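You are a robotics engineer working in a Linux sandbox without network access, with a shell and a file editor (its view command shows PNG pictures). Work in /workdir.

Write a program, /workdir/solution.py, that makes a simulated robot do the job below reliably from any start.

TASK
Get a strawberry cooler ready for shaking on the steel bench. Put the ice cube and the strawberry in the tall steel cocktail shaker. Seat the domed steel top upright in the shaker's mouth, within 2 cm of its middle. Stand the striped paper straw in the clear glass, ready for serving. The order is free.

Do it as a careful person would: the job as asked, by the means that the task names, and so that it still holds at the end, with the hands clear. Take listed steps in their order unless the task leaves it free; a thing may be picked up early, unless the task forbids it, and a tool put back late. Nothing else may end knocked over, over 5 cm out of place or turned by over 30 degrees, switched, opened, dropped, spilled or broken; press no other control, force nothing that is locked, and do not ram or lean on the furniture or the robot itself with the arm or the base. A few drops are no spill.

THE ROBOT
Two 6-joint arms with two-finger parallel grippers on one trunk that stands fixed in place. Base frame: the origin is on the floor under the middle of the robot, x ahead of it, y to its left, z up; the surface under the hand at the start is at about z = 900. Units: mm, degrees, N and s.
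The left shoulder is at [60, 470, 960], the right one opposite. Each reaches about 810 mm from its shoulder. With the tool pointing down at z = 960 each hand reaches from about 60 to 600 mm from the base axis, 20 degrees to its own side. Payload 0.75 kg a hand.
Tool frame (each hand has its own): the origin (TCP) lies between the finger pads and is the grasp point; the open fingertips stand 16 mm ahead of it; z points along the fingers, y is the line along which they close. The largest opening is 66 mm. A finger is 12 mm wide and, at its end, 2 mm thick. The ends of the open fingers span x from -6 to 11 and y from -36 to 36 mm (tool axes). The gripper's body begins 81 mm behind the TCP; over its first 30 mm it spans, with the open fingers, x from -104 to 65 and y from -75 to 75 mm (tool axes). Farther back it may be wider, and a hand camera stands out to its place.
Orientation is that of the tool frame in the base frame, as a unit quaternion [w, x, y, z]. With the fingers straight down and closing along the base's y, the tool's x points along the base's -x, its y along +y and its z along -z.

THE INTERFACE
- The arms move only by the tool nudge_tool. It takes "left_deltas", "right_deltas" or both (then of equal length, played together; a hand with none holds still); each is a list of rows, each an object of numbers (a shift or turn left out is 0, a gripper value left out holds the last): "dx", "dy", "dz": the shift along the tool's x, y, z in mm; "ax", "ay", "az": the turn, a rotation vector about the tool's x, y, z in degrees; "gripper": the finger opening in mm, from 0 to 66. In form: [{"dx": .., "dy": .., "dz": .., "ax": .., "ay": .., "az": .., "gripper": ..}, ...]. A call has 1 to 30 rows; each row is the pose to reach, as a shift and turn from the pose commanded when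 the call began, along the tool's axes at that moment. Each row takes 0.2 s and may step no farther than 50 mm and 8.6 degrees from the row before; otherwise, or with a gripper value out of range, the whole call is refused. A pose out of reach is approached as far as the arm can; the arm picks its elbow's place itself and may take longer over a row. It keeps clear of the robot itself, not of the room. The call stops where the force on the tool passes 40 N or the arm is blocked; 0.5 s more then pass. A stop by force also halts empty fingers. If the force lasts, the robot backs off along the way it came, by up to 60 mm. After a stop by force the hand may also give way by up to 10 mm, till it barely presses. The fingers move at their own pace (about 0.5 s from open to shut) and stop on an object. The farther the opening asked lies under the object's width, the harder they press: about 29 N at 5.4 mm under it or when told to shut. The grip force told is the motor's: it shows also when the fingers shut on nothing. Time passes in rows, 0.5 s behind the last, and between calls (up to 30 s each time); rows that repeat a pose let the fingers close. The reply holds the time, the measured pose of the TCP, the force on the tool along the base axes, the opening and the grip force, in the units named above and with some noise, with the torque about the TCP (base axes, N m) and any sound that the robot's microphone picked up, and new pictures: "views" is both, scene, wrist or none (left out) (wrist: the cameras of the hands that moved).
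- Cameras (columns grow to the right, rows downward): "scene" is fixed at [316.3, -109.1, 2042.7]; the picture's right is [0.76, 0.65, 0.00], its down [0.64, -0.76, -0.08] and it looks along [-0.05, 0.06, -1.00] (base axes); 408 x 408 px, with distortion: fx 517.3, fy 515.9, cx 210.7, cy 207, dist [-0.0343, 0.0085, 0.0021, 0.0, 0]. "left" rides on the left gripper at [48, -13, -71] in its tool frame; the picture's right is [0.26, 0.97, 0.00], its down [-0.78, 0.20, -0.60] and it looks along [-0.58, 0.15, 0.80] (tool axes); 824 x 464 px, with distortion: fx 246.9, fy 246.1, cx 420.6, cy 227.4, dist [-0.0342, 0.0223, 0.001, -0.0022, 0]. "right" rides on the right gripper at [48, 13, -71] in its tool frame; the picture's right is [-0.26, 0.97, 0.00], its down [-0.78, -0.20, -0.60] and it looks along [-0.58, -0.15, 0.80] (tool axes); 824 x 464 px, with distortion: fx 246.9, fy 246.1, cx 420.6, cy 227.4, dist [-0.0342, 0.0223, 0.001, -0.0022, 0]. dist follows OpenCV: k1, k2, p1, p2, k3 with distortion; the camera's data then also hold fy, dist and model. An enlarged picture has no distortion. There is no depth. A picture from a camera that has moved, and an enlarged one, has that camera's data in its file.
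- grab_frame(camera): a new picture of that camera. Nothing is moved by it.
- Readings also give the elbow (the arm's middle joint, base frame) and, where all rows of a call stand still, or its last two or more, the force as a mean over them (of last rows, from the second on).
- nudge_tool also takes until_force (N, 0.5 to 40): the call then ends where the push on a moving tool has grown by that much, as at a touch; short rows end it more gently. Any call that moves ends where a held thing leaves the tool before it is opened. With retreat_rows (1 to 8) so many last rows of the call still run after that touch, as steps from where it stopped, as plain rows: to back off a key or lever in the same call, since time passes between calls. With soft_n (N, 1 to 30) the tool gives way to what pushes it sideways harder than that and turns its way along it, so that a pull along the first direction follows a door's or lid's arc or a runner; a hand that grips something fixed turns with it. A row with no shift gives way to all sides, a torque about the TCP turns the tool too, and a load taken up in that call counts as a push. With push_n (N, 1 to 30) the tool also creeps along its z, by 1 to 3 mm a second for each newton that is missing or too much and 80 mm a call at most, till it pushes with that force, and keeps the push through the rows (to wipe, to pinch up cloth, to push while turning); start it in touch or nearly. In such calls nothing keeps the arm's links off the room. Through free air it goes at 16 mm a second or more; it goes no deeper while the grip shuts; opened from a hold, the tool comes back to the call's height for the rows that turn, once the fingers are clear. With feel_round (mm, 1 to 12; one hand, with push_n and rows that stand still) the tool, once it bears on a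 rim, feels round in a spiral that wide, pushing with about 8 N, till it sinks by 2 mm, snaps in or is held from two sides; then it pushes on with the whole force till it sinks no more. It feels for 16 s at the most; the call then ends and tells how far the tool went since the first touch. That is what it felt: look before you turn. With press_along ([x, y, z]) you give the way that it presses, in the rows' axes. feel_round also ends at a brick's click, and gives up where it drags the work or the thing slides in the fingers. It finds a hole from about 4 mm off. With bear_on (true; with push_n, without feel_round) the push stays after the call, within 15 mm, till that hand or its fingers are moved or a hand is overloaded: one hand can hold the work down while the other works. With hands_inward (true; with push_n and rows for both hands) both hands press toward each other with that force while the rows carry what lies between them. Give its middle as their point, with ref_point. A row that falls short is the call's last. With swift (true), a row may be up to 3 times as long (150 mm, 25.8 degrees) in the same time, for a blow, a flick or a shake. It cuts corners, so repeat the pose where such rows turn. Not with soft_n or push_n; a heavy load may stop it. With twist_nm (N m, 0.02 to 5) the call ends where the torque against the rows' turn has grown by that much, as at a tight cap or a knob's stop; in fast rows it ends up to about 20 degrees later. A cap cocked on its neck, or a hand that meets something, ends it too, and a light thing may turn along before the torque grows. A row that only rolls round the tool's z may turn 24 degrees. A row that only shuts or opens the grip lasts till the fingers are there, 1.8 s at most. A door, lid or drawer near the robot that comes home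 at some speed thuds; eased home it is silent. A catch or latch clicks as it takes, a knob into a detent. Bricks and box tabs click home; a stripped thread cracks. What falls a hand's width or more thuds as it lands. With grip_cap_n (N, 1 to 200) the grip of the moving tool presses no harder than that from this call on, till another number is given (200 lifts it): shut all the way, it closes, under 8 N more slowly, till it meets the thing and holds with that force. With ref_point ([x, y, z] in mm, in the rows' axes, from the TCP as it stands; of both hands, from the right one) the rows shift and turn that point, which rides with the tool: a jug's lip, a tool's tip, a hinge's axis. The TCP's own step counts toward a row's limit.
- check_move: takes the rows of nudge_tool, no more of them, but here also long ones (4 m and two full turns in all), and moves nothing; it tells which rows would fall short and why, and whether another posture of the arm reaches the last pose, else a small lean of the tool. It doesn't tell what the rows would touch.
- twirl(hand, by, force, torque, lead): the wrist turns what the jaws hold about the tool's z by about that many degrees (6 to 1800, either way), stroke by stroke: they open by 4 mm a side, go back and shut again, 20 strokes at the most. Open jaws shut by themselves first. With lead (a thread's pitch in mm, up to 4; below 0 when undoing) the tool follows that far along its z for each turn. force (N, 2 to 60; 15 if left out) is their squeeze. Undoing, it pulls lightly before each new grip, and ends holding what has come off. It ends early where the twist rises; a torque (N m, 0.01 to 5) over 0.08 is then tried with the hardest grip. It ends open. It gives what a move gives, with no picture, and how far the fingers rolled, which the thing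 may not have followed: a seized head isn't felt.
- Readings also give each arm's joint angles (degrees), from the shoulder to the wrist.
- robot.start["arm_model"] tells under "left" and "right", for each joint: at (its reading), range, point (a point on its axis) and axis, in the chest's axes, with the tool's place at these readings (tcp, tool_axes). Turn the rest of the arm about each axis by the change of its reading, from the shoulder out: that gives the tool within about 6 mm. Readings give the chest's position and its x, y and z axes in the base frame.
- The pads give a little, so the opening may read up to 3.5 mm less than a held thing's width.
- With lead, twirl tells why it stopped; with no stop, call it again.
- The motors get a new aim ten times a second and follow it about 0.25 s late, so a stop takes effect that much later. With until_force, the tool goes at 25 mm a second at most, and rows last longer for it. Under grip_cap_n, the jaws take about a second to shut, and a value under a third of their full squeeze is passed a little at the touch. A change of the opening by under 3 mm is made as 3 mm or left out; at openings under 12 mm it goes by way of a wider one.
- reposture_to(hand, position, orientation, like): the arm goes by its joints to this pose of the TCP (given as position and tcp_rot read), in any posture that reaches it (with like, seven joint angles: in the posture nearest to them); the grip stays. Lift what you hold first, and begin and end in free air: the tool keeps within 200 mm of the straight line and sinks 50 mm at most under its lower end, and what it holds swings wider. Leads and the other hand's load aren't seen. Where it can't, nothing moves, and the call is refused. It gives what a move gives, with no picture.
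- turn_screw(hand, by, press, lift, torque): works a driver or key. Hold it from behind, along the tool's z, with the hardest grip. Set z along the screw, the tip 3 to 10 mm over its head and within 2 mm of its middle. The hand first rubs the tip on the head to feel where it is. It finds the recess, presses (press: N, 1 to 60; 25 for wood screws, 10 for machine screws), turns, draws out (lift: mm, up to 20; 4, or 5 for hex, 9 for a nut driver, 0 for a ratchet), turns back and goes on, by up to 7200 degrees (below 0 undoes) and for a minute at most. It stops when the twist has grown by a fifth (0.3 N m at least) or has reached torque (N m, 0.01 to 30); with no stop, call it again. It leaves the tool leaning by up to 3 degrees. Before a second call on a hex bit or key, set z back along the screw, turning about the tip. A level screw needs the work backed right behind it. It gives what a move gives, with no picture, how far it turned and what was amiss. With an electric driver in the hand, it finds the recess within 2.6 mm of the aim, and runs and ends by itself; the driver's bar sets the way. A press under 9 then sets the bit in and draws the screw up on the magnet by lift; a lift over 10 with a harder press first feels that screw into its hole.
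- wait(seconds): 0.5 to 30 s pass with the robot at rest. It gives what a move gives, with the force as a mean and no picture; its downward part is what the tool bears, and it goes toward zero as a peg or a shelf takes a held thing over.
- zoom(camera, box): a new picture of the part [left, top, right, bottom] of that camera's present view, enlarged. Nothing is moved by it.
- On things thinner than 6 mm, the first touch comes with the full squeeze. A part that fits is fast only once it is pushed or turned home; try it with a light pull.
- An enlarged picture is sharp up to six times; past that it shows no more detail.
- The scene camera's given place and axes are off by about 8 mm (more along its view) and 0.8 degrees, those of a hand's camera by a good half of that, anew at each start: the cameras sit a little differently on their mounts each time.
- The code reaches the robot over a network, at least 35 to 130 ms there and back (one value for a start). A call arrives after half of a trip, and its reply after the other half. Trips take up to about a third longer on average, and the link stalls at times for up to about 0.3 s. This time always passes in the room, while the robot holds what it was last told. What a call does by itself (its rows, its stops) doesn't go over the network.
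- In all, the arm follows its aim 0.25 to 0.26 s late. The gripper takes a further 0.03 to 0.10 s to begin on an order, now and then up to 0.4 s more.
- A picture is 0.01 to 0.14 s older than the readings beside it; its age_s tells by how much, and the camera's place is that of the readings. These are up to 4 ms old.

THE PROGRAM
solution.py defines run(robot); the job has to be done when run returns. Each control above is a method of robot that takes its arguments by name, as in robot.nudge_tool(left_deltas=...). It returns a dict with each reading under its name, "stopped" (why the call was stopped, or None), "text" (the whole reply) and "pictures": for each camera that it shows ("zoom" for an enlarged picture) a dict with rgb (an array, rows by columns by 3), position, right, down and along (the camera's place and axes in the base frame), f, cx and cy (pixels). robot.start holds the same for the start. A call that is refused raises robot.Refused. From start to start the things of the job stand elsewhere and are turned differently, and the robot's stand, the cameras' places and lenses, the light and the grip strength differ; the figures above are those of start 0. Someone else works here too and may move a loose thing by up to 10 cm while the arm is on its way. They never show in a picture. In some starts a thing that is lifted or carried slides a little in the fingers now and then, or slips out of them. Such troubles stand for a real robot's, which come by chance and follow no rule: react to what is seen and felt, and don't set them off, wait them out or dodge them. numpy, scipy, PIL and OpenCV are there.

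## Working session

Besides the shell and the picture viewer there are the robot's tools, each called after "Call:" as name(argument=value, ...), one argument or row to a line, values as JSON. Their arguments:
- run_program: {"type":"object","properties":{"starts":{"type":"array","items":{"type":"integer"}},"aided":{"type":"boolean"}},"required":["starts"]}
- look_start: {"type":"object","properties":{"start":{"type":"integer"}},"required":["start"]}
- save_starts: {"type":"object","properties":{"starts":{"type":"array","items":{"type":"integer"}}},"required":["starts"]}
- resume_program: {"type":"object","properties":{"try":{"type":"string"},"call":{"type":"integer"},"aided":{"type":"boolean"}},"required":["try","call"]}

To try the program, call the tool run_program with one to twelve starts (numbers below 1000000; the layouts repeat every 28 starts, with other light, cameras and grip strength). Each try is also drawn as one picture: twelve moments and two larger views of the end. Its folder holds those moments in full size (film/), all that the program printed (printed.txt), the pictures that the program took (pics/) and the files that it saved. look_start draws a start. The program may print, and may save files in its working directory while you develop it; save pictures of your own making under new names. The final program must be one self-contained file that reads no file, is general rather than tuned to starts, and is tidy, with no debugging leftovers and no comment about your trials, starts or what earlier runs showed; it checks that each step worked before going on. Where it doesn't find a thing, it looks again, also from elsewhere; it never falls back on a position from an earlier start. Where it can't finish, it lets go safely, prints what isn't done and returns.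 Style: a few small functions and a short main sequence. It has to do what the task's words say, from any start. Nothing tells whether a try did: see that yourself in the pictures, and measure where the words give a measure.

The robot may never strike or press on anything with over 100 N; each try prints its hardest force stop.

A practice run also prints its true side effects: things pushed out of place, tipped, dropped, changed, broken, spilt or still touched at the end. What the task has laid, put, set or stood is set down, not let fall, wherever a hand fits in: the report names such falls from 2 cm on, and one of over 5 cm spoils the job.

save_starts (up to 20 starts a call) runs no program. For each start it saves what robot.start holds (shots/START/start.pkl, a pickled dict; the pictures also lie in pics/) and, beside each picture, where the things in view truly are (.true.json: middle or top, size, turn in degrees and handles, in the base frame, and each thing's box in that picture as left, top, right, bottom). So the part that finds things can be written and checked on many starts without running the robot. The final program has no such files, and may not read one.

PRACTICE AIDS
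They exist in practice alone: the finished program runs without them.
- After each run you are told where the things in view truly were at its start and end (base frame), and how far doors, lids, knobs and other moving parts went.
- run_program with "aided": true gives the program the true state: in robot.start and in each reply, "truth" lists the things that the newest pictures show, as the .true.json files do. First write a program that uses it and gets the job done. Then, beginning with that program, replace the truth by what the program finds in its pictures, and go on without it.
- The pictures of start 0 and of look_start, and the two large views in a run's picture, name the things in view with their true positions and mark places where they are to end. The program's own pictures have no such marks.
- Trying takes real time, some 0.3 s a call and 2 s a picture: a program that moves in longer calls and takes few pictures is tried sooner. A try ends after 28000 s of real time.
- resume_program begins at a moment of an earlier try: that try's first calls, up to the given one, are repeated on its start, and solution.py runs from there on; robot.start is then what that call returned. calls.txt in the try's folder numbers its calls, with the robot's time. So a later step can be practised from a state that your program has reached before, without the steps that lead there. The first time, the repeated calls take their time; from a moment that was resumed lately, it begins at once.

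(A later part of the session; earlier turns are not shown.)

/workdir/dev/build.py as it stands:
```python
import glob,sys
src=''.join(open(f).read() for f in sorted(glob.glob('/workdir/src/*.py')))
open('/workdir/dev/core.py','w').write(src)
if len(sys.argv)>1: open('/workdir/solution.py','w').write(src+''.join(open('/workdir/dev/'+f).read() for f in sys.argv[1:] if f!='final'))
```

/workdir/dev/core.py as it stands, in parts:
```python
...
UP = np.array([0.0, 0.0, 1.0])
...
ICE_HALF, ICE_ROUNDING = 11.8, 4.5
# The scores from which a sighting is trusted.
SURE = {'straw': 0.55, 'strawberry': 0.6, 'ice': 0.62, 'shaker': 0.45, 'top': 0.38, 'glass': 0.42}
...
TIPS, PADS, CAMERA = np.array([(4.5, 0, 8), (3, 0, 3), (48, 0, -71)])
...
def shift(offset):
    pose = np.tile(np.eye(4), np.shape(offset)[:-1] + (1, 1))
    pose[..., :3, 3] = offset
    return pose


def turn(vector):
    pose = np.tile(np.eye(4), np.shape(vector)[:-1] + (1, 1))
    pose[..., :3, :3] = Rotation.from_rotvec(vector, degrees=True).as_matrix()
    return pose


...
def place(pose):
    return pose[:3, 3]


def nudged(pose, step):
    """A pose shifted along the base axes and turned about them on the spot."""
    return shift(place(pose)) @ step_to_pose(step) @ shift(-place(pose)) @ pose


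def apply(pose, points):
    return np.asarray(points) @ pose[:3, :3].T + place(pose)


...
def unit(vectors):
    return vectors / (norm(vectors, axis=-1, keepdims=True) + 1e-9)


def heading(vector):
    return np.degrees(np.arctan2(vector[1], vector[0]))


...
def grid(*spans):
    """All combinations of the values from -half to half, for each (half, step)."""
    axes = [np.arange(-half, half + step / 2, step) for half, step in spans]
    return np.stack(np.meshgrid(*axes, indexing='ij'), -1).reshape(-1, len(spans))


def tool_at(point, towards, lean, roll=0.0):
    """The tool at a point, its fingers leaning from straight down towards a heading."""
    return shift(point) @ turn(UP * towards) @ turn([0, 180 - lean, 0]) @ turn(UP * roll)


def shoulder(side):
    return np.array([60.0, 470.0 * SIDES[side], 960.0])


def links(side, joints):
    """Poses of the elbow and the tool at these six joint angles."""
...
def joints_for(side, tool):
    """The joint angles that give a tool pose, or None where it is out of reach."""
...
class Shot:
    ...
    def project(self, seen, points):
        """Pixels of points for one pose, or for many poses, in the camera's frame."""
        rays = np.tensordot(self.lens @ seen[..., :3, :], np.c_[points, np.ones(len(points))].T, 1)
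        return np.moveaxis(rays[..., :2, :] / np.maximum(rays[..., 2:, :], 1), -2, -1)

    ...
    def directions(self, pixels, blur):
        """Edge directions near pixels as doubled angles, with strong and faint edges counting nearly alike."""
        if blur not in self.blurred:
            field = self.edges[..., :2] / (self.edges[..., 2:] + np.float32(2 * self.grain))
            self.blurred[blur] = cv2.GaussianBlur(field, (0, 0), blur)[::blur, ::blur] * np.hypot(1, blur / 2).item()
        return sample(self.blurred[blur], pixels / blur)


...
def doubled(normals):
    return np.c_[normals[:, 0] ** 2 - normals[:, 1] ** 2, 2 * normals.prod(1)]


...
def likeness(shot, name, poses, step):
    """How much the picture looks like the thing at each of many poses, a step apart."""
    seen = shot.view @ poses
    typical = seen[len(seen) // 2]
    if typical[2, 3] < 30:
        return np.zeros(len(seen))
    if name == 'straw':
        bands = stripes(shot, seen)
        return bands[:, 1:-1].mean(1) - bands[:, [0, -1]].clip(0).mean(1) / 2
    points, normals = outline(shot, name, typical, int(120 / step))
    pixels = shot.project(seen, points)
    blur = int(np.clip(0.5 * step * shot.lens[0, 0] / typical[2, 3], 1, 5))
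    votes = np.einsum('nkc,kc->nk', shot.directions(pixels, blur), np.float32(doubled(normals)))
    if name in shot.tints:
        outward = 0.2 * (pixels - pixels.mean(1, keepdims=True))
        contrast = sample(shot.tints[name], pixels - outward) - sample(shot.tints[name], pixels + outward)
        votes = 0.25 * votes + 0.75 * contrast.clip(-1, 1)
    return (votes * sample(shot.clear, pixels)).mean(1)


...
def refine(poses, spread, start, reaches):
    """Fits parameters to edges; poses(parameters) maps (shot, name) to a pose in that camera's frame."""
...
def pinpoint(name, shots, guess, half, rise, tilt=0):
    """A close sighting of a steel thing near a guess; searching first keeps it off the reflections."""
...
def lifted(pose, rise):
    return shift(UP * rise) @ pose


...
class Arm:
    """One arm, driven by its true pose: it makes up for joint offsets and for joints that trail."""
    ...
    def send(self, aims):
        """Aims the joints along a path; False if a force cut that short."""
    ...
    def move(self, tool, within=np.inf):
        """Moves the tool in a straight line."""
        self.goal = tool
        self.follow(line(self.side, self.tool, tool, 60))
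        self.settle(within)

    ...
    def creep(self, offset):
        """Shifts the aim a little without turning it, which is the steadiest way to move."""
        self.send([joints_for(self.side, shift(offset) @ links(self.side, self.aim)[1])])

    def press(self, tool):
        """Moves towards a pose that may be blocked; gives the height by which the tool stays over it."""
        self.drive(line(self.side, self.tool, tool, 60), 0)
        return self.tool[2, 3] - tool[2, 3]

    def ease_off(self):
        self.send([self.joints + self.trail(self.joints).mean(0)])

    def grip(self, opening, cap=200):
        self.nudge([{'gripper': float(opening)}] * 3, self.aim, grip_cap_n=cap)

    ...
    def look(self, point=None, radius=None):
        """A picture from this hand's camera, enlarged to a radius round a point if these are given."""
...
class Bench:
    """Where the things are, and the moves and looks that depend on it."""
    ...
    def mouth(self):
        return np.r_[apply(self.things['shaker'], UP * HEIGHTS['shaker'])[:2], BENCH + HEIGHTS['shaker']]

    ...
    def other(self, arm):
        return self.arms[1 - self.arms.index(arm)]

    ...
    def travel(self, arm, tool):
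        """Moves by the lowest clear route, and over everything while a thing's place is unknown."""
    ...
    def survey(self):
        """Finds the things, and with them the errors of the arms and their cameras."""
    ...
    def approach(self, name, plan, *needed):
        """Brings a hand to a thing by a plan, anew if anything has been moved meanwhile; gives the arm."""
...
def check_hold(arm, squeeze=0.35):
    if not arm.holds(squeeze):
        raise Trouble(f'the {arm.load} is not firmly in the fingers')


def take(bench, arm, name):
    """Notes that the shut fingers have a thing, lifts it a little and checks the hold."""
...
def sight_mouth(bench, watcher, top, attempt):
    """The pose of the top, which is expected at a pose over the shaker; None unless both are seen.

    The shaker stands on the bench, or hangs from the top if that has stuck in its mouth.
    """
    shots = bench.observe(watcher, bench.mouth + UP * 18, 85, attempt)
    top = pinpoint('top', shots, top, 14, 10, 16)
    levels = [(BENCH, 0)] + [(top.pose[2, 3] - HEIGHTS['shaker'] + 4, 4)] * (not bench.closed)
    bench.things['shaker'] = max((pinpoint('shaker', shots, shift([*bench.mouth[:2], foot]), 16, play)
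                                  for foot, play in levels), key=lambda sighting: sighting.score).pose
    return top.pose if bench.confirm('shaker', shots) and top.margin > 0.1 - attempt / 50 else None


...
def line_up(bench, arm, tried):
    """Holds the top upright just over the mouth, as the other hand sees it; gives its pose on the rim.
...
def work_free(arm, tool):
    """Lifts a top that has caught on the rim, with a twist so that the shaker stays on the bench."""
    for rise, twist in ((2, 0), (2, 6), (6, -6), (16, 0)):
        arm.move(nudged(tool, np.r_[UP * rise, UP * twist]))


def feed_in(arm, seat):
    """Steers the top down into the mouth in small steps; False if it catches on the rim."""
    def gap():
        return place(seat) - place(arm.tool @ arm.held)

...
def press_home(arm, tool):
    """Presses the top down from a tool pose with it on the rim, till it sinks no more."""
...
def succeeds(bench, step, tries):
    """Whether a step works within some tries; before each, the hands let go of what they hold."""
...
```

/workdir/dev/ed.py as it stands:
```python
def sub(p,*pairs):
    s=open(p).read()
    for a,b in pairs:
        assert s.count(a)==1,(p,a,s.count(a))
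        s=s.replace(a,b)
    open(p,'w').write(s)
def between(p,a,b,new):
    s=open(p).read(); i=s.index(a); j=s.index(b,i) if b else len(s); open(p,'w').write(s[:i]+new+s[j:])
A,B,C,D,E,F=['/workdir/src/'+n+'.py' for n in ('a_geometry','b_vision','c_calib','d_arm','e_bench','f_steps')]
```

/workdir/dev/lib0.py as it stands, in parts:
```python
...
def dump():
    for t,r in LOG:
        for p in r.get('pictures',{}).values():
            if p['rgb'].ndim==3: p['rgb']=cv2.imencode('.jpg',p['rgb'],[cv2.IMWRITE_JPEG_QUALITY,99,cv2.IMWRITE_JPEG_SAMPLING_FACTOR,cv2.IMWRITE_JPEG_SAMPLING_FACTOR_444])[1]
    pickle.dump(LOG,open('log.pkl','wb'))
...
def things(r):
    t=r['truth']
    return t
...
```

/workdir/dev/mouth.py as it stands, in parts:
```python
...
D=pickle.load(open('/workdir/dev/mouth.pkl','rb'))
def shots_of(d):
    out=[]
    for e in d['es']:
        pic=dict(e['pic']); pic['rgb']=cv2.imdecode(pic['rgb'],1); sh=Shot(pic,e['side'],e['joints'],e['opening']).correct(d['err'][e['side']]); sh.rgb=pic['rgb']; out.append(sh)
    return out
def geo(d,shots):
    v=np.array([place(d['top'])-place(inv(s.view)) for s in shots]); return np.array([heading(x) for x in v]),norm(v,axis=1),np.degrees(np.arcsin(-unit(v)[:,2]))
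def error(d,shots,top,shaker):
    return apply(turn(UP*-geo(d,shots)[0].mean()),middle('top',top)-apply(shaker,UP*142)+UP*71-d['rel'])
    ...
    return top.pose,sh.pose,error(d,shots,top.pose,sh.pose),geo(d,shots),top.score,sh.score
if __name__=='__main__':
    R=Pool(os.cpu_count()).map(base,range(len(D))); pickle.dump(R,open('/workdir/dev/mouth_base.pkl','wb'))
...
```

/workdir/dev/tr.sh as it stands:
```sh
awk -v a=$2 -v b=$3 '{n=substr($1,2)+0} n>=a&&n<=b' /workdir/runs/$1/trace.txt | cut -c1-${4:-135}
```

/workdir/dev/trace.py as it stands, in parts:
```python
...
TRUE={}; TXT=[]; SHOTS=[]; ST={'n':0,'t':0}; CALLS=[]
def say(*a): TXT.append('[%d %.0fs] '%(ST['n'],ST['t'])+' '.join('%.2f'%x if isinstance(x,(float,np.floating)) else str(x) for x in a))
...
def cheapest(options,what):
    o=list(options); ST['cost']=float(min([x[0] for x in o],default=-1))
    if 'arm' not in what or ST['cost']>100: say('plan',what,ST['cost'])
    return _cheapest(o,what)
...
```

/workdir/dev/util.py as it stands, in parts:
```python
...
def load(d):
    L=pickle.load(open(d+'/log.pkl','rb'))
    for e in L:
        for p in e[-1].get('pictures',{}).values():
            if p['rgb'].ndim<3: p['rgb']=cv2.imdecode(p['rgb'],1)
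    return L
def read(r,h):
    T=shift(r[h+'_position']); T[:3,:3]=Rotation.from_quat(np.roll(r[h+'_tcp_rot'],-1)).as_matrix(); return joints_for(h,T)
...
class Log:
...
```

```bash
cd /workdir/dev; python3 - <<'EOF'
from ed import *
sub(B,("""    votes = np.einsum('nkc,kc->nk', shot.directions(pixels, blur), np.float32(doubled(normals)))
""","""    directions = shot.directions(pixels, blur)
    if name in STEEL and step < 2:
        radial = unit(points * [1, 1, 0])
        flank = abs(radial @ unit(place(inv(typical)) * [1, 1, 0])) < 0.45
        directions -= 0.8 * flank[:, None] * shot.directions(shot.project(seen, points + 2 * radial), blur)
    votes = np.einsum('nkc,kc->nk', directions, np.float32(doubled(normals)))
"""))
sub(A,("""# The scores from which""","""# These mirror the room, so that they show more edges just inside their outline, but none just outside it.
STEEL = ('shaker', 'top')
# The scores from which"""))
open(B,'a').write('''

def centred(shot, things):
    """A copy of a picture with its camera shifted to fit some things, as no camera is quite where it is read."""
    shot, shifts = copy(shot), shift(grid((4, 0.5), (4, 0.5), (0, 1)) @ shot.view[:3, :3])
    view = shot.view @ shifts[sum(likeness(shot, name, shifts @ pose, 1) for name, pose in things.items()).argmax()]
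    offset, _ = refine(lambda x: {(shot, name): shift(x) @ view @ pose for name, pose in things.items()},
                       (3, 3, 0.5), np.zeros(3), (1.2, 0.8))
    shot.view = shift(offset) @ view
    return shot
''')
sub(F,("""    bench.things['shaker'] = max((pinpoint('shaker', shots, shift([*bench.mouth[:2], foot]), 16, play)
                                  for foot, play in levels), key=lambda sighting: sighting.score).pose
""","""    shaker = max((pinpoint('shaker', shots, shift([*bench.mouth[:2], foot]), 16, play) for foot, play in levels),
                 key=lambda sighting: sighting.score)
    shots = [centred(shot, {'top': top.pose, 'shaker': shaker.pose}) for shot in shots]
    top = pinpoint('top', shots, top.pose, 2, 2, 4)
    bench.things['shaker'] = pinpoint('shaker', shots, shaker.pose, 2, 0).pose
"""))
EOF
cat > x12.py <<'EOF'

def high(bench,arm,point,dip):
    risk=bench.risk(arm); towards=heading(point-shoulder(arm.side))
    for more,steeper,roll,far in product(range(-20,21,10),(-10,0,10),(0,90,-90,150,-150),85*np.arange(2.8,4,.3)):
        tool=tool_at(point,towards+more,90-dip-steeper,roll)@shift(UP*-far)@turn([0,15,0])@shift(-CAMERA)
        yield 3*risk(joints_for(arm.side,tool))+(more/5)**2+(steeper/3)**2+far/50+abs(roll)/100,tool
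def run(robot):
    bench=Bench(robot); bench.survey(); rng=np.random.default_rng(1); OUT=[]
    def test(bench):
        arm=bench.approach('top',plan_top,'shaker'); arm.grip(0); take(bench,arm,'top'); w=bench.other(arm)
        seat=line_up(bench,arm,[])
        for k in range(6):
            arm.move(nudged(lifted(seat,16),rng.uniform(-1,1,6)*[2,2,0,0,0,0])@inv(arm.held))
            p=bench.mouth+UP*18; bench.travel(w,cheapest(high(bench,w,p,40),'high')); hi=w.look(p,85).id
            top=sight_mouth(bench,w,arm.tool@arm.held,k); check_hold(arm); arm.held=inv(arm.tool)@top
            OUT.append(dict(hi=hi,ids=[len(SHOTS)-5,len(SHOTS)-3,len(SHOTS)-1],top=top,shaker=bench.things['shaker'],tool=arm.tool))
        w.look(); say('READY')
    try: succeeds(bench,test,2)
    finally: pickle.dump(OUT,open('sight.pkl','wb'))
EOF
python3 build.py x12.py trace.py; python3 - <<'EOF'
from mouth import *
d=D[0]; shots=shots_of(d); t=time.time(); top=pinpoint('top',shots,d['top'],14,10,16); sh=pinpoint('shaker',shots,d['shaker'],16,0)
shots=[centred(s,{'top':top.pose,'shaker':sh.pose}) for s in shots]; top=pinpoint('top',shots,top.pose,2,2,4); sh=pinpoint('shaker',shots,sh.pose,2,0); print(error(d,shots,top.pose,sh.pose),time.time()-t)
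EOF
```

```text
[-0.7  0.1 -0.3] 2.085252285003662
```

Call:
run_program(
  starts=[2017,1003,1002,1018,1015,49],
  aided=true,
)

```text
start 2017: the program ran to its end; ended at 315 s after 151 calls; force stops 0; side effects: shaker lid is still touched; picture: runs/073_start2017/film.png
truly, at the start (base frame, mm): ice cube middle [345.0, -280.0, 912.0], turned -95.0 degrees; cocktail shaker middle [435.0, -88.0, 971.0], turned -103.0 degrees; hulled strawberry middle [305.0, -108.0, 916.0], turned 111.0 degrees; shaker top middle [447.0, -336.0, 946.0], turned -135.0 degrees; paper straw middle [319.0, -4.0, 904.0], turned -93.0 degrees; water glass top [422.0, 91.0, 912.0], turned 149.0 degrees; mini oven temperature dial middle [554.0, -562.0, 1093.0], turned to 0.0 degrees (shut 0.0, open 270.0); probe thermometer middle [452.0, 385.0, 909.0], turned -93.0 degrees; mini oven timer dial middle [554.0, -562.0, 994.0], turned to 0.0 degrees (shut 0.0, open 270.0); mini oven door middle [579.0, -343.0, 1044.0], turned to -0.0 degrees (shut 0.0, open 88.0); microwave door middle [561.0, 296.0, 1051.0], turned to 0.0 degrees (shut 0.0, open 100.0); soup bowl middle [417.0, 788.0, 926.0], turned -92.0 degrees
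truly, at the end (base frame, mm): cocktail shaker middle [435.0, -88.0, 971.0], turned -103.0 degrees; hulled strawberry middle [305.0, -108.0, 916.0], turned 111.0 degrees; shaker top middle [434.0, -89.0, 1105.0], turned -120.0 degrees; paper straw middle [319.0, -4.0, 904.0], turned -93.0 degrees; water glass top [422.0, 91.0, 912.0], turned 149.0 degrees; microwave time dial middle [524.0, 53.0, 1057.0], turned to 0.0 degrees (shut 0.0, open 330.0); microwave start button middle [532.0, 31.0, 950.0], slid to -0.0 (shut 0.0, open 2.0); water glass middle [422.0, 91.0, 949.0], turned 149.0 degrees; microwave stop button middle [534.0, 75.0, 950.0], slid to -0.0 (shut 0.0, open 2.0); mini oven door middle [579.0, -343.0, 1044.0], turned to -0.0 degrees (shut 0.0, open 88.0); microwave door middle [561.0, 296.0, 1051.0], turned to 0.0 degrees (shut 0.0, open 100.0)
truly, parts that move: mini oven temperature dial turns from 0 (shut) to 270 (open) degrees: 0 at the start, 0 to 0 on the way, 0 at the end; mini oven timer dial turns from 0 (shut) to 270 (open) degrees: 0 at the start, 0 to 0 on the way, 0 at the end; mini oven door turns from 0 (shut) to 88 (open) degrees: -0 at the start, -0 to -0 on the way, -0 at the end; microwave door turns from 0 (shut) to 100 (open) degrees: 0 at the start, 0 to 0 on the way, 0 at the end; microwave time dial turns from 0 (shut) to 330 (open) degrees: 0 at the start, 0 to 0 on the way, 0 at the end; microwave start button slides from 0 (shut) to 2 (open) mm: -0 at the start, -0 to -0 on the way, -0 at the end; microwave stop button slides from 0 (shut) to 2 (open) mm: -0 at the start, -0 to -0 on the way, -0 at the end; microwave turntable turns from 0 (shut) to 90 (open) degrees: 0 at the start, 0 to 0 on the way, 0 at the end

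start 1003: the program ran to its end; ended at 315 s after 153 calls; force stops 0; side effects: shaker lid is still touched; picture: runs/073_start1003/film.png
truly, at the start (base frame, mm): ice cube middle [472.0, -241.0, 912.0], turned 97.0 degrees; cocktail shaker middle [581.0, -8.0, 971.0], turned -87.0 degrees; hulled strawberry middle [500.0, 99.0, 916.0], turned -115.0 degrees; shaker top middle [538.0, -152.0, 946.0], turned -96.0 degrees; paper straw middle [475.0, 56.0, 904.0], turned -90.0 degrees; water glass top [617.0, 178.0, 912.0], turned -136.0 degrees; probe thermometer middle [591.0, 450.0, 909.0], turned -90.0 degrees; microwave door middle [704.0, 366.0, 1051.0], turned to -0.0 degrees (shut 0.0, open 100.0); mini oven temperature dial middle [734.0, -492.0, 1093.0], turned to 0.0 degrees (shut 0.0, open 270.0)
truly, at the end (base frame, mm): cocktail shaker middle [581.0, -8.0, 971.0], turned -87.0 degrees; hulled strawberry middle [500.0, 99.0, 916.0], turned -115.0 degrees; shaker top middle [580.0, -9.0, 1103.0], turned -73.0 degrees; paper straw middle [475.0, 56.0, 904.0], turned -90.0 degrees; water glass top [617.0, 178.0, 912.0], turned -136.0 degrees; microwave time dial middle [677.0, 121.0, 1057.0], turned to 0.0 degrees (shut 0.0, open 330.0); microwave start button middle [686.0, 99.0, 950.0], slid to -0.0 (shut 0.0, open 2.0); microwave stop button middle [686.0, 143.0, 950.0], slid to -0.0 (shut 0.0, open 2.0); water glass middle [617.0, 178.0, 949.0], turned -136.0 degrees; mini oven door middle [749.0, -272.0, 1044.0], turned to -0.0 degrees (shut 0.0, open 88.0); microwave door middle [704.0, 366.0, 1051.0], turned to -0.0 degrees (shut 0.0, open 100.0)
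truly, parts that move: microwave door turns from 0 (shut) to 100 (open) degrees: -0 at the start, -0 to -0 on the way, -0 at the end; mini oven temperature dial turns from 0 (shut) to 270 (open) degrees: 0 at the start, 0 to 0 on the way, 0 at the end; mini oven door turns from 0 (shut) to 88 (open) degrees: -0 at the start, -0 to -0 on the way, -0 at the end; microwave time dial turns from 0 (shut) to 330 (open) degrees: 0 at the start, 0 to 0 on the way, 0 at the end; microwave start button slides from 0 (shut) to 2 (open) mm: -0 at the start, -0 to -0 on the way, -0 at the end; mini oven timer dial turns from 0 (shut) to 270 (open) degrees: 0 at the start, 0 to 0 on the way, 0 at the end; microwave stop button slides from 0 (shut) to 2 (open) mm: -0 at the start, -0 to -0 on the way, -0 at the end; microwave turntable turns from 0 (shut) to 90 (open) degrees: 0 at the start, 0 to 0 on the way, 0 at the end

start 1002: the program ran to its end; ended at 366 s after 163 calls; force stops 0; side effects: shaker lid is still touched; picture: runs/073_start1002/film.png
truly, at the start (base frame, mm): ice cube middle [503.0, -298.0, 912.0], turned 46.0 degrees; cocktail shaker middle [602.0, -129.0, 971.0], turned -62.0 degrees; hulled strawberry middle [443.0, -169.0, 916.0], turned -154.0 degrees; shaker top middle [609.0, -360.0, 946.0], turned 21.0 degrees; paper straw middle [489.0, 16.0, 904.0], turned -93.0 degrees; water glass top [540.0, 161.0, 912.0], turned -40.0 degrees; probe thermometer middle [625.0, 404.0, 909.0], turned -93.0 degrees; mini oven temperature dial middle [720.0, -544.0, 1093.0], turned to 0.0 degrees (shut 0.0, open 270.0)
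truly, at the end (base frame, mm): ice cube middle [503.0, -298.0, 912.0], turned 46.0 degrees; cocktail shaker middle [602.0, -129.0, 971.0], turned -62.0 degrees; hulled strawberry middle [443.0, -169.0, 916.0], turned -154.0 degrees; shaker top middle [601.0, -130.0, 1103.0], turned 10.0 degrees; paper straw middle [489.0, 16.0, 904.0], turned -93.0 degrees; water glass top [540.0, 161.0, 912.0], turned -40.0 degrees; microwave time dial middle [694.0, 71.0, 1057.0], turned to 0.0 degrees (shut 0.0, open 330.0); mini oven door middle [746.0, -325.0, 1044.0], turned to -0.0 degrees (shut 0.0, open 88.0); microwave start button middle [702.0, 49.0, 950.0], slid to -0.0 (shut 0.0, open 2.0); microwave stop button middle [704.0, 93.0, 950.0], slid to -0.0 (shut 0.0, open 2.0); water glass middle [540.0, 161.0, 949.0], turned -40.0 degrees; mini oven temperature dial middle [720.0, -544.0, 1093.0], turned to 0.0 degrees (shut 0.0, open 270.0)
truly, parts that move: mini oven temperature dial turns from 0 (shut) to 270 (open) degrees: 0 at the start, 0 to 0 on the way, 0 at the end; mini oven door turns from 0 (shut) to 88 (open) degrees: -0 at the start, -0 to -0 on the way, -0 at the end; microwave time dial turns from 0 (shut) to 330 (open) degrees: 0 at the start, 0 to 0 on the way, 0 at the end; mini oven timer dial turns from 0 (shut) to 270 (open) degrees: 0 at the start, 0 to 0 on the way, 0 at the end; microwave start button slides from 0 (shut) to 2 (open) mm: -0 at the start, -0 to -0 on the way, -0 at the end; microwave stop button slides from 0 (shut) to 2 (open) mm: -0 at the start, -0 to -0 on the way, -0 at the end; microwave door turns from 0 (shut) to 100 (open) degrees: 0 at the start, 0 to 0 on the way, 0 at the end; microwave turntable turns from 0 (shut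) to 90 (open) degrees: 0 at the start, 0 to 0 on the way, 0 at the end

start 1018: the program ran to its end; ended at 355 s after 177 calls; force stops 0; side effects: shaker lid is still touched; picture: runs/073_start1018/film.png
truly, at the start (base frame, mm): ice cube middle [327.0, -143.0, 912.0], turned 128.0 degrees; cocktail shaker middle [433.0, -130.0, 971.0], turned 95.0 degrees; hulled strawberry middle [287.0, -62.0, 916.0], turned -65.0 degrees; shaker top middle [331.0, -285.0, 946.0], turned -168.0 degrees; paper straw middle [312.0, 51.0, 904.0], turned -89.0 degrees; water glass top [358.0, 193.0, 912.0], turned -74.0 degrees; probe thermometer middle [416.0, 449.0, 909.0], turned -89.0 degrees; microwave door middle [531.0, 368.0, 1051.0], turned to 0.0 degrees (shut 0.0, open 100.0); mini oven temperature dial middle [587.0, -489.0, 1093.0], turned to 0.0 degrees (shut 0.0, open 270.0); mini oven timer dial middle [587.0, -489.0, 994.0], turned to 0.0 degrees (shut 0.0, open 270.0); water glass middle [358.0, 193.0, 949.0], turned -74.0 degrees; mini oven door middle [596.0, -268.0, 1044.0], turned to -0.0 degrees (shut 0.0, open 88.0); microwave time dial middle [512.0, 123.0, 1057.0], turned to 0.0 degrees (shut 0.0, open 330.0); microwave stop button middle [520.0, 145.0, 950.0], slid to -0.0 (shut 0.0, open 2.0); soup bowl middle [351.0, 847.0, 926.0], turned -87.0 degrees
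truly, at the end (base frame, mm): ice cube middle [327.0, -143.0, 912.0], turned 128.0 degrees; cocktail shaker middle [433.0, -124.0, 971.0], turned 95.0 degrees; hulled strawberry middle [287.0, -62.0, 916.0], turned -65.0 degrees; shaker top middle [432.0, -123.0, 1104.0], turned 178.0 degrees; paper straw middle [312.0, 51.0, 904.0], turned -89.0 degrees; water glass top [358.0, 193.0, 912.0], turned -74.0 degrees; mini oven door middle [596.0, -268.0, 1044.0], turned to -0.0 degrees (shut 0.0, open 88.0); microwave time dial middle [512.0, 123.0, 1057.0], turned to 0.0 degrees (shut 0.0, open 330.0); microwave start button middle [521.0, 101.0, 950.0], slid to -0.0 (shut 0.0, open 2.0); water glass middle [358.0, 193.0, 949.0], turned -74.0 degrees; microwave stop button middle [520.0, 145.0, 950.0], slid to -0.0 (shut 0.0, open 2.0); mini oven temperature dial middle [587.0, -489.0, 1093.0], turned to 0.0 degrees (shut 0.0, open 270.0); mini oven timer dial middle [587.0, -489.0, 994.0], turned to 0.0 degrees (shut 0.0, open 270.0)
truly, parts that move: microwave door turns from 0 (shut) to 100 (open) degrees: 0 at the start, 0 to 0 on the way, 0 at the end; mini oven temperature dial turns from 0 (shut) to 270 (open) degrees: 0 at the start, 0 to 0 on the way, 0 at the end; mini oven timer dial turns from 0 (shut) to 270 (open) degrees: 0 at the start, 0 to 0 on the way, 0 at the end; mini oven door turns from 0 (shut) to 88 (open) degrees: -0 at the start, -0 to -0 on the way, -0 at the end; microwave time dial turns from 0 (shut) to 330 (open) degrees: 0 at the start, 0 to 0 on the way, 0 at the end; microwave stop button slides from 0 (shut) to 2 (open) mm: -0 at the start, -0 to -0 on the way, -0 at the end; microwave start button slides from 0 (shut) to 2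 (open) mm: -0 at the start, -0 to -0 on the way, -0 at the end; microwave turntable turns from 0 (shut) to 90 (open) degrees: 0 at the start, 0 to 0 on the way, 0 at the end

start 1015: the program ran to its end; ended at 390 s after 174 calls; force stops 0; side effects: shaker lid is still touched; picture: runs/073_start1015/film.png
truly, at the start (base frame, mm): ice cube middle [457.0, -216.0, 912.0], turned -136.0 degrees; cocktail shaker middle [619.0, -139.0, 971.0], turned -176.0 degrees; hulled strawberry middle [493.0, -142.0, 916.0], turned -25.0 degrees; shaker top middle [606.0, -266.0, 946.0], turned -44.0 degrees; paper straw middle [508.0, 1.0, 904.0], turned -93.0 degrees; water glass top [549.0, 98.0, 912.0], turned -31.0 degrees; probe thermometer middle [645.0, 389.0, 909.0], turned -93.0 degrees
truly, at the end (base frame, mm): ice cube middle [457.0, -216.0, 912.0], turned -136.0 degrees; cocktail shaker middle [619.0, -139.0, 971.0], turned -176.0 degrees; hulled strawberry middle [493.0, -142.0, 916.0], turned -25.0 degrees; shaker top middle [617.0, -143.0, 1103.0], turned -50.0 degrees; paper straw middle [508.0, 1.0, 904.0], turned -93.0 degrees; water glass top [549.0, 98.0, 912.0], turned -31.0 degrees; microwave time dial middle [713.0, 56.0, 1057.0], turned to 0.0 degrees (shut 0.0, open 330.0); mini oven door middle [764.0, -341.0, 1044.0], turned to -0.0 degrees (shut 0.0, open 88.0); microwave start button middle [721.0, 33.0, 950.0], slid to -0.0 (shut 0.0, open 2.0); microwave stop button middle [724.0, 77.0, 950.0], slid to -0.0 (shut 0.0, open 2.0); water glass middle [549.0, 98.0, 949.0], turned -31.0 degrees; mini oven temperature dial middle [737.0, -560.0, 1093.0], turned to 0.0 degrees (shut 0.0, open 270.0)
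truly, parts that move: mini oven door turns from 0 (shut) to 88 (open) degrees: -0 at the start, -0 to -0 on the way, -0 at the end; microwave time dial turns from 0 (shut) to 330 (open) degrees: 0 at the start, 0 to 0 on the way, 0 at the end; mini oven temperature dial turns from 0 (shut) to 270 (open) degrees: 0 at the start, 0 to 0 on the way, 0 at the end; mini oven timer dial turns from 0 (shut) to 270 (open) degrees: 0 at the start, 0 to 0 on the way, 0 at the end; microwave stop button slides from 0 (shut) to 2 (open) mm: -0 at the start, -0 to -0 on the way, -0 at the end; microwave start button slides from 0 (shut) to 2 (open) mm: -0 at the start, -0 to -0 on the way, -0 at the end; microwave door turns from 0 (shut) to 100 (open) degrees: 0 at the start, 0 to 0 on the way, 0 at the end; microwave turntable turns from 0 (shut) to 90 (open) degrees: 0 at the start, 0 to 0 on the way, 0 at the end

start 49: the program ran to its end; ended at 322 s after 152 calls; force stops 0; side effects: shaker lid is still touched; picture: runs/073_start49/film.png
truly, at the start (base frame, mm): ice cube middle [421.0, -250.0, 912.0], turned -37.0 degrees; cocktail shaker middle [408.0, -109.0, 971.0], turned -92.0 degrees; hulled strawberry middle [274.0, -202.0, 916.0], turned -175.0 degrees; shaker top middle [370.0, -385.0, 946.0], turned 55.0 degrees; paper straw middle [317.0, 2.0, 904.0], turned -91.0 degrees; water glass top [380.0, 110.0, 912.0], turned 93.0 degrees; probe thermometer middle [442.0, 394.0, 909.0], turned -91.0 degrees; microwave door middle [553.0, 307.0, 1051.0], turned to 0.0 degrees (shut 0.0, open 100.0); mini oven door middle [586.0, -332.0, 1044.0], turned to -0.0 degrees (shut 0.0, open 88.0); mini oven temperature dial middle [566.0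, -551.0, 1093.0], turned to 0.0 degrees (shut 0.0, open 270.0); soup bowl middle [396.0, 795.0, 926.0], turned -90.0 degrees; water glass middle [380.0, 110.0, 949.0], turned 93.0 degrees; mini oven timer dial middle [566.0, -551.0, 994.0], turned to 0.0 degrees (shut 0.0, open 270.0)
truly, at the end (base frame, mm): ice cube middle [421.0, -250.0, 912.0], turned -37.0 degrees; cocktail shaker middle [408.0, -109.0, 971.0], turned -92.0 degrees; shaker top middle [409.0, -111.0, 1104.0], turned 91.0 degrees; paper straw middle [317.0, 2.0, 904.0], turned -91.0 degrees; water glass top [380.0, 110.0, 912.0], turned 93.0 degrees; microwave time dial middle [521.0, 63.0, 1057.0], turned to 0.0 degrees (shut 0.0, open 330.0); microwave start button middle [530.0, 41.0, 950.0], slid to -0.0 (shut 0.0, open 2.0); water glass middle [380.0, 110.0, 949.0], turned 93.0 degrees; microwave stop button middle [531.0, 85.0, 950.0], slid to -0.0 (shut 0.0, open 2.0); mini oven door middle [586.0, -332.0, 1044.0], turned to -0.0 degrees (shut 0.0, open 88.0)
truly, parts that move: microwave door turns from 0 (shut) to 100 (open) degrees: 0 at the start, 0 to 0 on the way, 0 at the end; mini oven door turns from 0 (shut) to 88 (open) degrees: -0 at the start, -0 to -0 on the way, -0 at the end; mini oven temperature dial turns from 0 (shut) to 270 (open) degrees: 0 at the start, 0 to 0 on the way, 0 at the end; mini oven timer dial turns from 0 (shut) to 270 (open) degrees: 0 at the start, 0 to 0 on the way, 0 at the end; microwave time dial turns from 0 (shut) to 330 (open) degrees: 0 at the start, 0 to 0 on the way, 0 at the end; microwave start button slides from 0 (shut) to 2 (open) mm: -0 at the start, -0 to -0 on the way, -0 at the end; microwave stop button slides from 0 (shut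) to 2 (open) mm: -0 at the start, -0 to -0 on the way, -0 at the end; microwave turntable turns from 0 (shut) to 90 (open) degrees: 0 at the start, 0 to 0 on the way, 0 at the end
```

```bash
cd /workdir; cp dev/final_057.py solution.py; cd dev; cat > m8.py <<'EOF'
from mouth import *
J=[]
for f in sorted(glob.glob('/workdir/runs/073*/sight.pkl')):
    L=Log(os.path.dirname(f))
    for o in pickle.load(open(f,'rb')):
        es=[L.L['shots'][i] for i in o['ids']+[o['hi']]]; T=es[2]['truth']
        J.append(dict(run=f.split('/')[-2],es=es,err=L.err,top=o['top'],shaker=o['shaker'],rel=np.subtract(T['top']['centre'],T['shaker']['centre']),T=T,tool=o['tool']))
def job(i):
    d=J[i]; S=shots_of(d); out=[]
    for sel in ((0,1,2),(0,3,2),(0,1,2,3)):
        shots=[S[k] for k in sel]; top=pinpoint('top',shots,d['top'],6,4,4); sh=pinpoint('shaker',shots,shift([*place(d['shaker'])[:2],900]),16,0)
        shots=[centred(s,{'top':top.pose,'shaker':sh.pose}) for s in shots]; top=pinpoint('top',shots,top.pose,2,2,4); sh=pinpoint('shaker',shots,sh.pose,2,0)
        out.append(np.r_[error(d,S[:3],top.pose,sh.pose),top.score,sh.score,np.degrees((inv(d['tool'])@top.pose)[:2,2])])
    return out,[g[3] for g in geo(d,S)]
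if __name__=='__main__':
    O=Pool(2).map(job,range(len(J))); E=np.array([o[0] for o in O]); np.set_printoptions(precision=2); print('high view',np.mean([o[1] for o in O],0))
    for k,n in enumerate('low3 high3 all4'.split()): print(n,'mean',E[:,k,:5].mean(0),'sd',E[:,k,:3].std(0),'max',abs(E[:,k,:3]).max(0),'min',E[:,k,3:5].min(0),'tilt rep',E[:,k,5:].reshape(6,6,2).std(1).mean(0),'by start',E[:,k,0].reshape(6,6).mean(1))
EOF
OMP_NUM_THREADS=1 OPENBLAS_NUM_THREADS=1 python3 m8.py; grep -E "truth moved|SLID|STOP|TROUBLE" ../runs/073*/trace.txt | sed -E 's/ +/ /g; s/\[ /[/g' | cut -c9-150; n=$(grep -m1 "truth moved shaker" ../runs/073_start1018/trace.txt | sed -E 's/^\[([0-9]+).*/\1/'); sh tr.sh 073_start1018 $((n-3)) $((n+2)) | sed -E 's/ +/ /g; s/\[ /[/g'
```

```text
high view [-53.05 315.84  42.4 ]
low3 mean [-0.17  0.08 -0.13  0.7   0.72] sd [0.67 0.46 0.57] max [1.8  0.99 1.18] min [0.65 0.55] tilt rep [0.15 0.36] by start [-0.53  0.19 -0.21  0.23 -0.24 -0.46]
high3 mean [-0.67  0.15  0.11  0.68  0.65] sd [0.67 0.58 0.52] max [2.71 1.39 1.24] min [0.63 0.56] tilt rep [0.14 0.37] by start [-1.32 -0.01 -1.05 -0.25 -0.68 -0.73]
all4 mean [-0.58  0.17 -0.04  0.69  0.66] sd [0.58 0.54 0.51] max [2.64 1.17 1.09] min [0.63 0.56] tilt rep [0.12 0.38] by start [-1.27  0.05 -0.58 -0.52 -0.64 -0.53]
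073_start1015/trace.txt:[39 135s] truth moved top [606.0, -266.0, 946.0] [683.0, -296.0, 946.0] 0
073_start1018/trace.txt:[6 17s] truth moved top [331.0, -285.0, 946.0] [356.0, -215.0, 946.0] 0
073_start1018/trace.txt:[52 147s] SLID top [-1. 1.8 -20.1] in tool [11. 1.9 16.8] tilt 0 grip 44.80 32.60
073_start1018/trace.txt:[69 180s] truth moved shaker [432.0, -130.0, 971.0] [433.0, -124.0, 971.0] 0
073_start1018/trace.txt:[69 180s] SLID top [1.2 0.5 -2.8] in tool [0.6 -0.6 2.9] tilt 6 grip 44.60 31.70
[66 169s] pinpoint top [22, 24, 26] score 0.49 [423.3 -137.5 1045.6] tilt [-4.3 8.9] err [-3.3 3.4 4.4] 3
[66 169s] pinpoint shaker [22, 24, 26] score 0.46 [423.7 -132.9 899.7] tilt [-0.1 -0.3] err [-0.5 -0.6 -0.3] 1
[66 169s] pinpoint shaker [22, 24, 26] score 0.32 [423.1 -136.1 913.1] tilt [-0. 0.1] err [-1. -3.4 13.1] 1
[66 169s] pinpoint top [22, 24, 26] score 0.55 [423.7 -137.9 1042.3] tilt [-2.2 5.7] err [-1.2 0.3 1.6] 3
[66 169s] pinpoint shaker [22, 24, 26] score 0.46 [424.4 -132.6 899.8] tilt [-0.4 -0.4] err [-0.2 -0.5 -0.2] 1
[66 169s] confirm shaker [22, 24, 26] score 0.46 vis 2.03 err [0. -0.5 0. ]
[67 173s] plan onto the shaker 0.10
[68 178s] travel left [250. 400. 1170.] h-15 l10 off [0.5 -1.3 -0.1] cost 9.72
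[69 180s] truth moved shaker [432.0, -130.0, 971.0] [433.0, -124.0, 971.0] 0
[69 180s] SLID top [1.2 0.5 -2.8] in tool [0.6 -0.6 2.9] tilt 6 grip 44.60 31.70
[69 180s] move right [429. -137. 1155.] h46 l38 off [-1.1 0.4 -0.8] [0.8, 0.8, -6.4]
[69 180s] plan to look 24.72
[70 185s] travel left [377. 158. 1196.] h-81 l55 off [-1.2 1.2 2.1] cost 9.29
```

```bash
cd /workdir/dev; sh tr.sh 073_start1018 44 58 | sed -E 's/ +/ /g; s/\[ /[/g' | grep -v "plan to" | cut -c1-110; grep -h "SLID top" ../runs/0[34]*/trace.txt ../runs/072*/trace.txt | sed -E 's/ +/ /g; s/\[ /[/g' | awk '{print $1,$5,$6,$7,$14}' | tr '\n' ';' | cut -c1-1500
```

```text
[44 137s] move right [340. -224. 992.] h47 l35 off [1. -0.1 0. ] [1.0, -1.7, 7.6]
[45 137s] confirm top [19] score 0.55 vis 0.66 err [0.3 -1.7 0.1]
[46 139s] move right [346. -218. 980.] h47 l35 off [-0.5 -0.4 -0.7] [1.1, -1.0, 7.0]
[47 139s] confirm top [20] score 0.53 vis 0.65 err [0.3 -1.2 -0.6]
[48 140s] grip right 0 -> 45.10 33.00
[50 144s] move right [346. -218. 990.] h47 l35 off [1.1 -0.4 -4.2] [-0.6, 2.0, -12.1]
[52 147s] SLID top [-1. 1.8 -20.1] in tool [11. 1.9 16.8] tilt 0 grip 44.80 32.60
[52 147s] move right [346. -218. 1018.] h47 l35 off [1.3 0.6 -2.6] [2.0, -0.1, -11.5]
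[53 148s] plan onto the shaker 0.07
[54 154s] travel right [424. -132. 1146.] h39 l35 off [-2.4 1. 1.3] cost 10.73
[57 159s] move right [424. -132. 1137.] h39 l35 off [1.4 0.4 2. ] [-9.0, -12.3, -6.8]
[58 163s] travel left [372. 133. 1187.] h-79 l55 off [-1.8 -0. 3.2] cost 9.25
[239 [-2.2 -2.5 -1.1] tilt;[239 [-3.5 -0. -0. tilt;[279 [2.8 1.3 2.1] 5;[303 [-0.6 -0.1 1. tilt;[265 [-1.6 -3.6 -1.5] 0;[238 [74.9 -45.5 -174. tilt;[286 [-1. 3.7 7.9] 14;[301 [0.6 2. 10.7] 22;[36 [1.4 1.3 -5.1] 2;[47 [-0.8 1.4 1.5] 2;[68 [3.4 -2.9 -1.3] 3;[69 [3.7 1.3 0.4] 3;[84 [-2. 3.1 2.4] tilt;[96 [0.5 1.2 0.5] 9;[108 [11.4 4.2 -3.2] 14;[111 [9.7 3.9 -27. tilt;[112 [12.8 5.7 -28.7] 15;[113 [14.5 5.1 -24.2] tilt;[114 [12.4 6.3 -20.1] 15;[132 [0.2 -3. -1.8] 1;[131 [0. 2.9 -2.8] 2;[141 [0.1 -0.7 -0.9] 1;[159 [-4.1 8. 3.4] 7;[145 [0.2 -3.9 -2.1] 2;[159 [-0.7 -0.4 -0.5] 1;[131 [-0.5 2.9 -10.5] 0;[169 [1.1 -0.5 0.8] 0;[171 [1.5 3.2 -6.3] 3;[182 [0.5 -0.3 1.7] 2;[331 [-41.9 -149. -176.3] 1;[408 [0.3 0.4 0.9] 0;[470 [-3.8 -2.6 2.4] 8;[309 [-28. -34.3 -87.7] 0;[361 [1. 1.7 -10. tilt;[387 [2.7 0.1 1.4] 1;[417 [-9.2 11.8 -70.4] 0;[287 [20.1 71.2 -178.8] 2;[185 [48.1 -142.2 -189.5] 97;[296 [-7.8 -22.1 -34.8] tilt;[415 [-276.9 -120.5 -242.5] 158;[311 [-260.2 -18.6 -245.3] 145;[195 [-141.5 47.6 -187.8] 169;[292 [-27.8 -131.3 -180.8] 0;[322 [-0.6 -0.2 -0.5] 0;[4 [-3.3 -0.8 -4. tilt;[54 [-1.6 -0. -5.9] 3;[55 [-0.3 2.4 -11.7] 2;[68 [1.3 -1.4 -0.5] 2;[266 [0.6 0.2 -8.9] 2;[68 [95.5 149.6 -131.8] 104;
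```

```bash
cd /workdir/dev
python3 - <<'EOF'
from ed import *
between(D,'    def creep(','    def press(','''    def creep(self, offset, twist=0):
        """Shifts the aim a little, and turns it about the vertical; leaving the joints' leads alone is steadiest."""
        self.send([joints_for(self.side, nudged(links(self.side, self.aim)[1], np.r_[offset, UP * twist]))])

''')
EOF
cat > x13.py <<'EOF'

import os
def probe(bench):
    robot=bench.robot; arm=bench.arms[0]; rng=np.random.default_rng(int.from_bytes(os.urandom(4),'little')); OUT=[]
    a=rng.uniform(0,360); u=apply(turn(UP*(a+heading(arm.tool[:,2]))),[1,0,0]); yaw=rng.uniform(-12,12)
    seat0=nudged(shift(bench.mouth)@turn(UP*heading((arm.tool@arm.held)[:,0])),np.r_[0,0,0,UP*yaw]); s0=np.array(TRUE['shaker']['centre'])
    def true():
        robot.grab_frame(camera='scene'); t,s=TRUE['top'],TRUE['shaker']; return '%s t%d/%d y%d'%(np.int32(np.subtract(t['centre'],s['centre'])),t['tilt'],s['tilt'],(t['yaw']-s['yaw'])%(360/14))
    try:
        OUT.append('dir %.0f'%a)
        for e in OFFSETS:
            seat=shift(u*e+(TRUE['shaker']['centre']-s0)*[1,1,0])@seat0; gap=lambda: place(seat)-place(arm.tool@arm.held); PATH.clear()
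            ok=feed_in(arm,seat); P=np.array(PATH)-place(seat); at=P[np.argmax(P[:,2]<.8)]+u*e
            line='e%.1f at%.1f d%.1f'%(e,norm(at[:2]),gap()[2])
            if TWIST and not ok:
                for t in (6,-12,6): arm.creep(UP*-1,t); line+=' %.1f'%gap()[2]
            line+=' '+true()
            if gap()[2]<3.3:
                work_free(arm,seat@inv(arm.held)); line+=' | up '+true()
                if TRUE['shaker']['centre'][2]<974: OUT.append(line); continue
                arm.move(lifted(seat,2)@inv(arm.held))
            press_home(arm,seat@inv(arm.held)); line+=' | FIRM d%.1f '%gap()[2]+true()
            if TRUE['top']['centre'][2]>1080:
                for t in (0,10,-10,10,-10,0): arm.press(nudged(seat@inv(arm.held),np.r_[UP*-20,UP*t])); line+=' %.1f'%gap()[2]
                arm.ease_off(); line+=' TW '+true()
            OUT.append(line+' moved %s'%np.int32(TRUE['shaker']['centre']-s0)); break
    finally: open('out.txt','w').write('\n'.join(OUT)+'\n')
PATH=[]; _creep=Arm.creep
def _cr(a,*o): _creep(a,*o); PATH.append(place(a.tool@a.held))
Arm.creep=_cr
OFFSETS=(2.8,2.3,1.8,1.3,.8,.3,0); TWIST=1
EOF
echo 'python3 exp.py $1 073_start2017:151:probe 073_start1003:153:probe 073_start1002:163:probe 073_start1018:177:probe 073_start1015:174:probe 073_start49:152:probe' | sed 's#python3 exp.py#cd /workdir; python3 dev/exp.py#' > e73.sh; sh e73.sh x13.py; tail -3 ../runs/073_start2017/calls.txt
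```

```text
149 310.9 s zoom
150 314.8 s wait
151 314.9 s grab_frame
```

Call:
resume_program(
  try="073_start2017",
  call=151,
  aided=true,
)

```text
start 2017: the program ran to its end; ended at 446 s after 94 calls; force stops 0; side effects: shaker lid is still touched; picture: runs/074_start2017/film.png
truly, at the start (base frame, mm): ice cube middle [345.0, -280.0, 912.0], turned -95.0 degrees; cocktail shaker middle [435.0, -88.0, 971.0], turned -103.0 degrees; hulled strawberry middle [305.0, -108.0, 916.0], turned 111.0 degrees; shaker top middle [447.0, -336.0, 946.0], turned -135.0 degrees; paper straw middle [319.0, -4.0, 904.0], turned -93.0 degrees; water glass top [422.0, 91.0, 912.0], turned 149.0 degrees; mini oven temperature dial middle [554.0, -562.0, 1093.0], turned to 0.0 degrees (shut 0.0, open 270.0); probe thermometer middle [452.0, 385.0, 909.0], turned -93.0 degrees; mini oven timer dial middle [554.0, -562.0, 994.0], turned to 0.0 degrees (shut 0.0, open 270.0); mini oven door middle [579.0, -343.0, 1044.0], turned to -0.0 degrees (shut 0.0, open 88.0); microwave door middle [561.0, 296.0, 1051.0], turned to 0.0 degrees (shut 0.0, open 100.0); soup bowl middle [417.0, 788.0, 926.0], turned -92.0 degrees
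truly, at the end (base frame, mm): ice cube middle [345.0, -280.0, 912.0], turned -95.0 degrees; cocktail shaker middle [431.0, -95.0, 972.0], turned -108.0 degrees; hulled strawberry middle [305.0, -108.0, 916.0], turned 111.0 degrees; shaker top middle [435.0, -99.0, 1087.0], turned -129.0 degrees; paper straw middle [319.0, -4.0, 904.0], turned -93.0 degrees; water glass top [422.0, 91.0, 912.0], turned 149.0 degrees; microwave time dial middle [524.0, 53.0, 1057.0], turned to 0.0 degrees (shut 0.0, open 330.0); microwave start button middle [532.0, 31.0, 950.0], slid to -0.0 (shut 0.0, open 2.0); water glass middle [422.0, 91.0, 949.0], turned 149.0 degrees; microwave stop button middle [534.0, 75.0, 950.0], slid to -0.0 (shut 0.0, open 2.0); mini oven door middle [579.0, -343.0, 1044.0], turned to -0.0 degrees (shut 0.0, open 88.0); microwave door middle [561.0, 296.0, 1051.0], turned to 0.0 degrees (shut 0.0, open 100.0)
truly, parts that move: mini oven temperature dial turns from 0 (shut) to 270 (open) degrees: 0 at the start, 0 to 0 on the way, 0 at the end; mini oven timer dial turns from 0 (shut) to 270 (open) degrees: 0 at the start, 0 to 0 on the way, 0 at the end; mini oven door turns from 0 (shut) to 88 (open) degrees: -0 at the start, -0 to -0 on the way, -0 at the end; microwave door turns from 0 (shut) to 100 (open) degrees: 0 at the start, 0 to 0 on the way, 0 at the end; microwave time dial turns from 0 (shut) to 330 (open) degrees: 0 at the start, 0 to 0 on the way, 0 at the end; microwave start button slides from 0 (shut) to 2 (open) mm: -0 at the start, -0 to -0 on the way, -0 at the end; microwave turntable turns from 0 (shut) to 90 (open) degrees: 0 at the start, 0 to 0 on the way, 0 at the end; microwave stop button slides from 0 (shut) to 2 (open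) mm: -0 at the start, -0 to -0 on the way, -0 at the end
```

```bash
cd /workdir; cat > dev/outs.sh <<'EOF'
for r in "$@"; do for f in /workdir/runs/${r}*/out.txt; do echo "== $(basename $(dirname $f))"; sed -E 's/ +/ /g; s/\[ /[/g' $f; done; done
EOF
sh dev/outs.sh 074
```

```text
== 074_start2017
dir 271
e2.8 at2.4 d1.3 1.4 -0.9 0.6 [-2 1 117] t1/0 y0 | up [1 2 134] t1/0 y4
e2.3 at2.0 d1.2 1.6 0.0 0.7 [-1 -3 117] t1/0 y4 | up [3 -4 135] t2/0 y3
e1.8 at1.6 d2.0 2.5 2.4 3.0 [1 0 116] t3/1 y4 | up [3 -2 115] t3/2 y4 | FIRM d2.7 [4 -2 115] t3/2 y3 2.8 3.3 3.1 3.5 3.3 3.2 TW [4 -4 115] t2/3 y4 moved [-4 -7 1]
```

```bash
cd /workdir/dev; sed -i 's/^OFFSETS=.*/OFFSETS=(2.6,2,1.7,1.4,1.1,.8,.5,0,0); TWIST=0/' x13.py; python3 - <<'EOF'
from ed import *
sub('/workdir/dev/x13.py',("                work_free(arm,seat@inv(arm.held)); line+=' | up '+true()","                arm.move(lifted(seat,13)@inv(arm.held)); line+=' | up '+true()"),
("OUT.append(line); continue","OUT.append(line.split('|')[0]+' m%s'%np.int32(TRUE['shaker']['centre']-s0)[:2]); continue"),("if TRUE['top']['centre'][2]>1080:","if 0:"))
EOF
sh e73.sh x13.py
```

```text
(no output)
```

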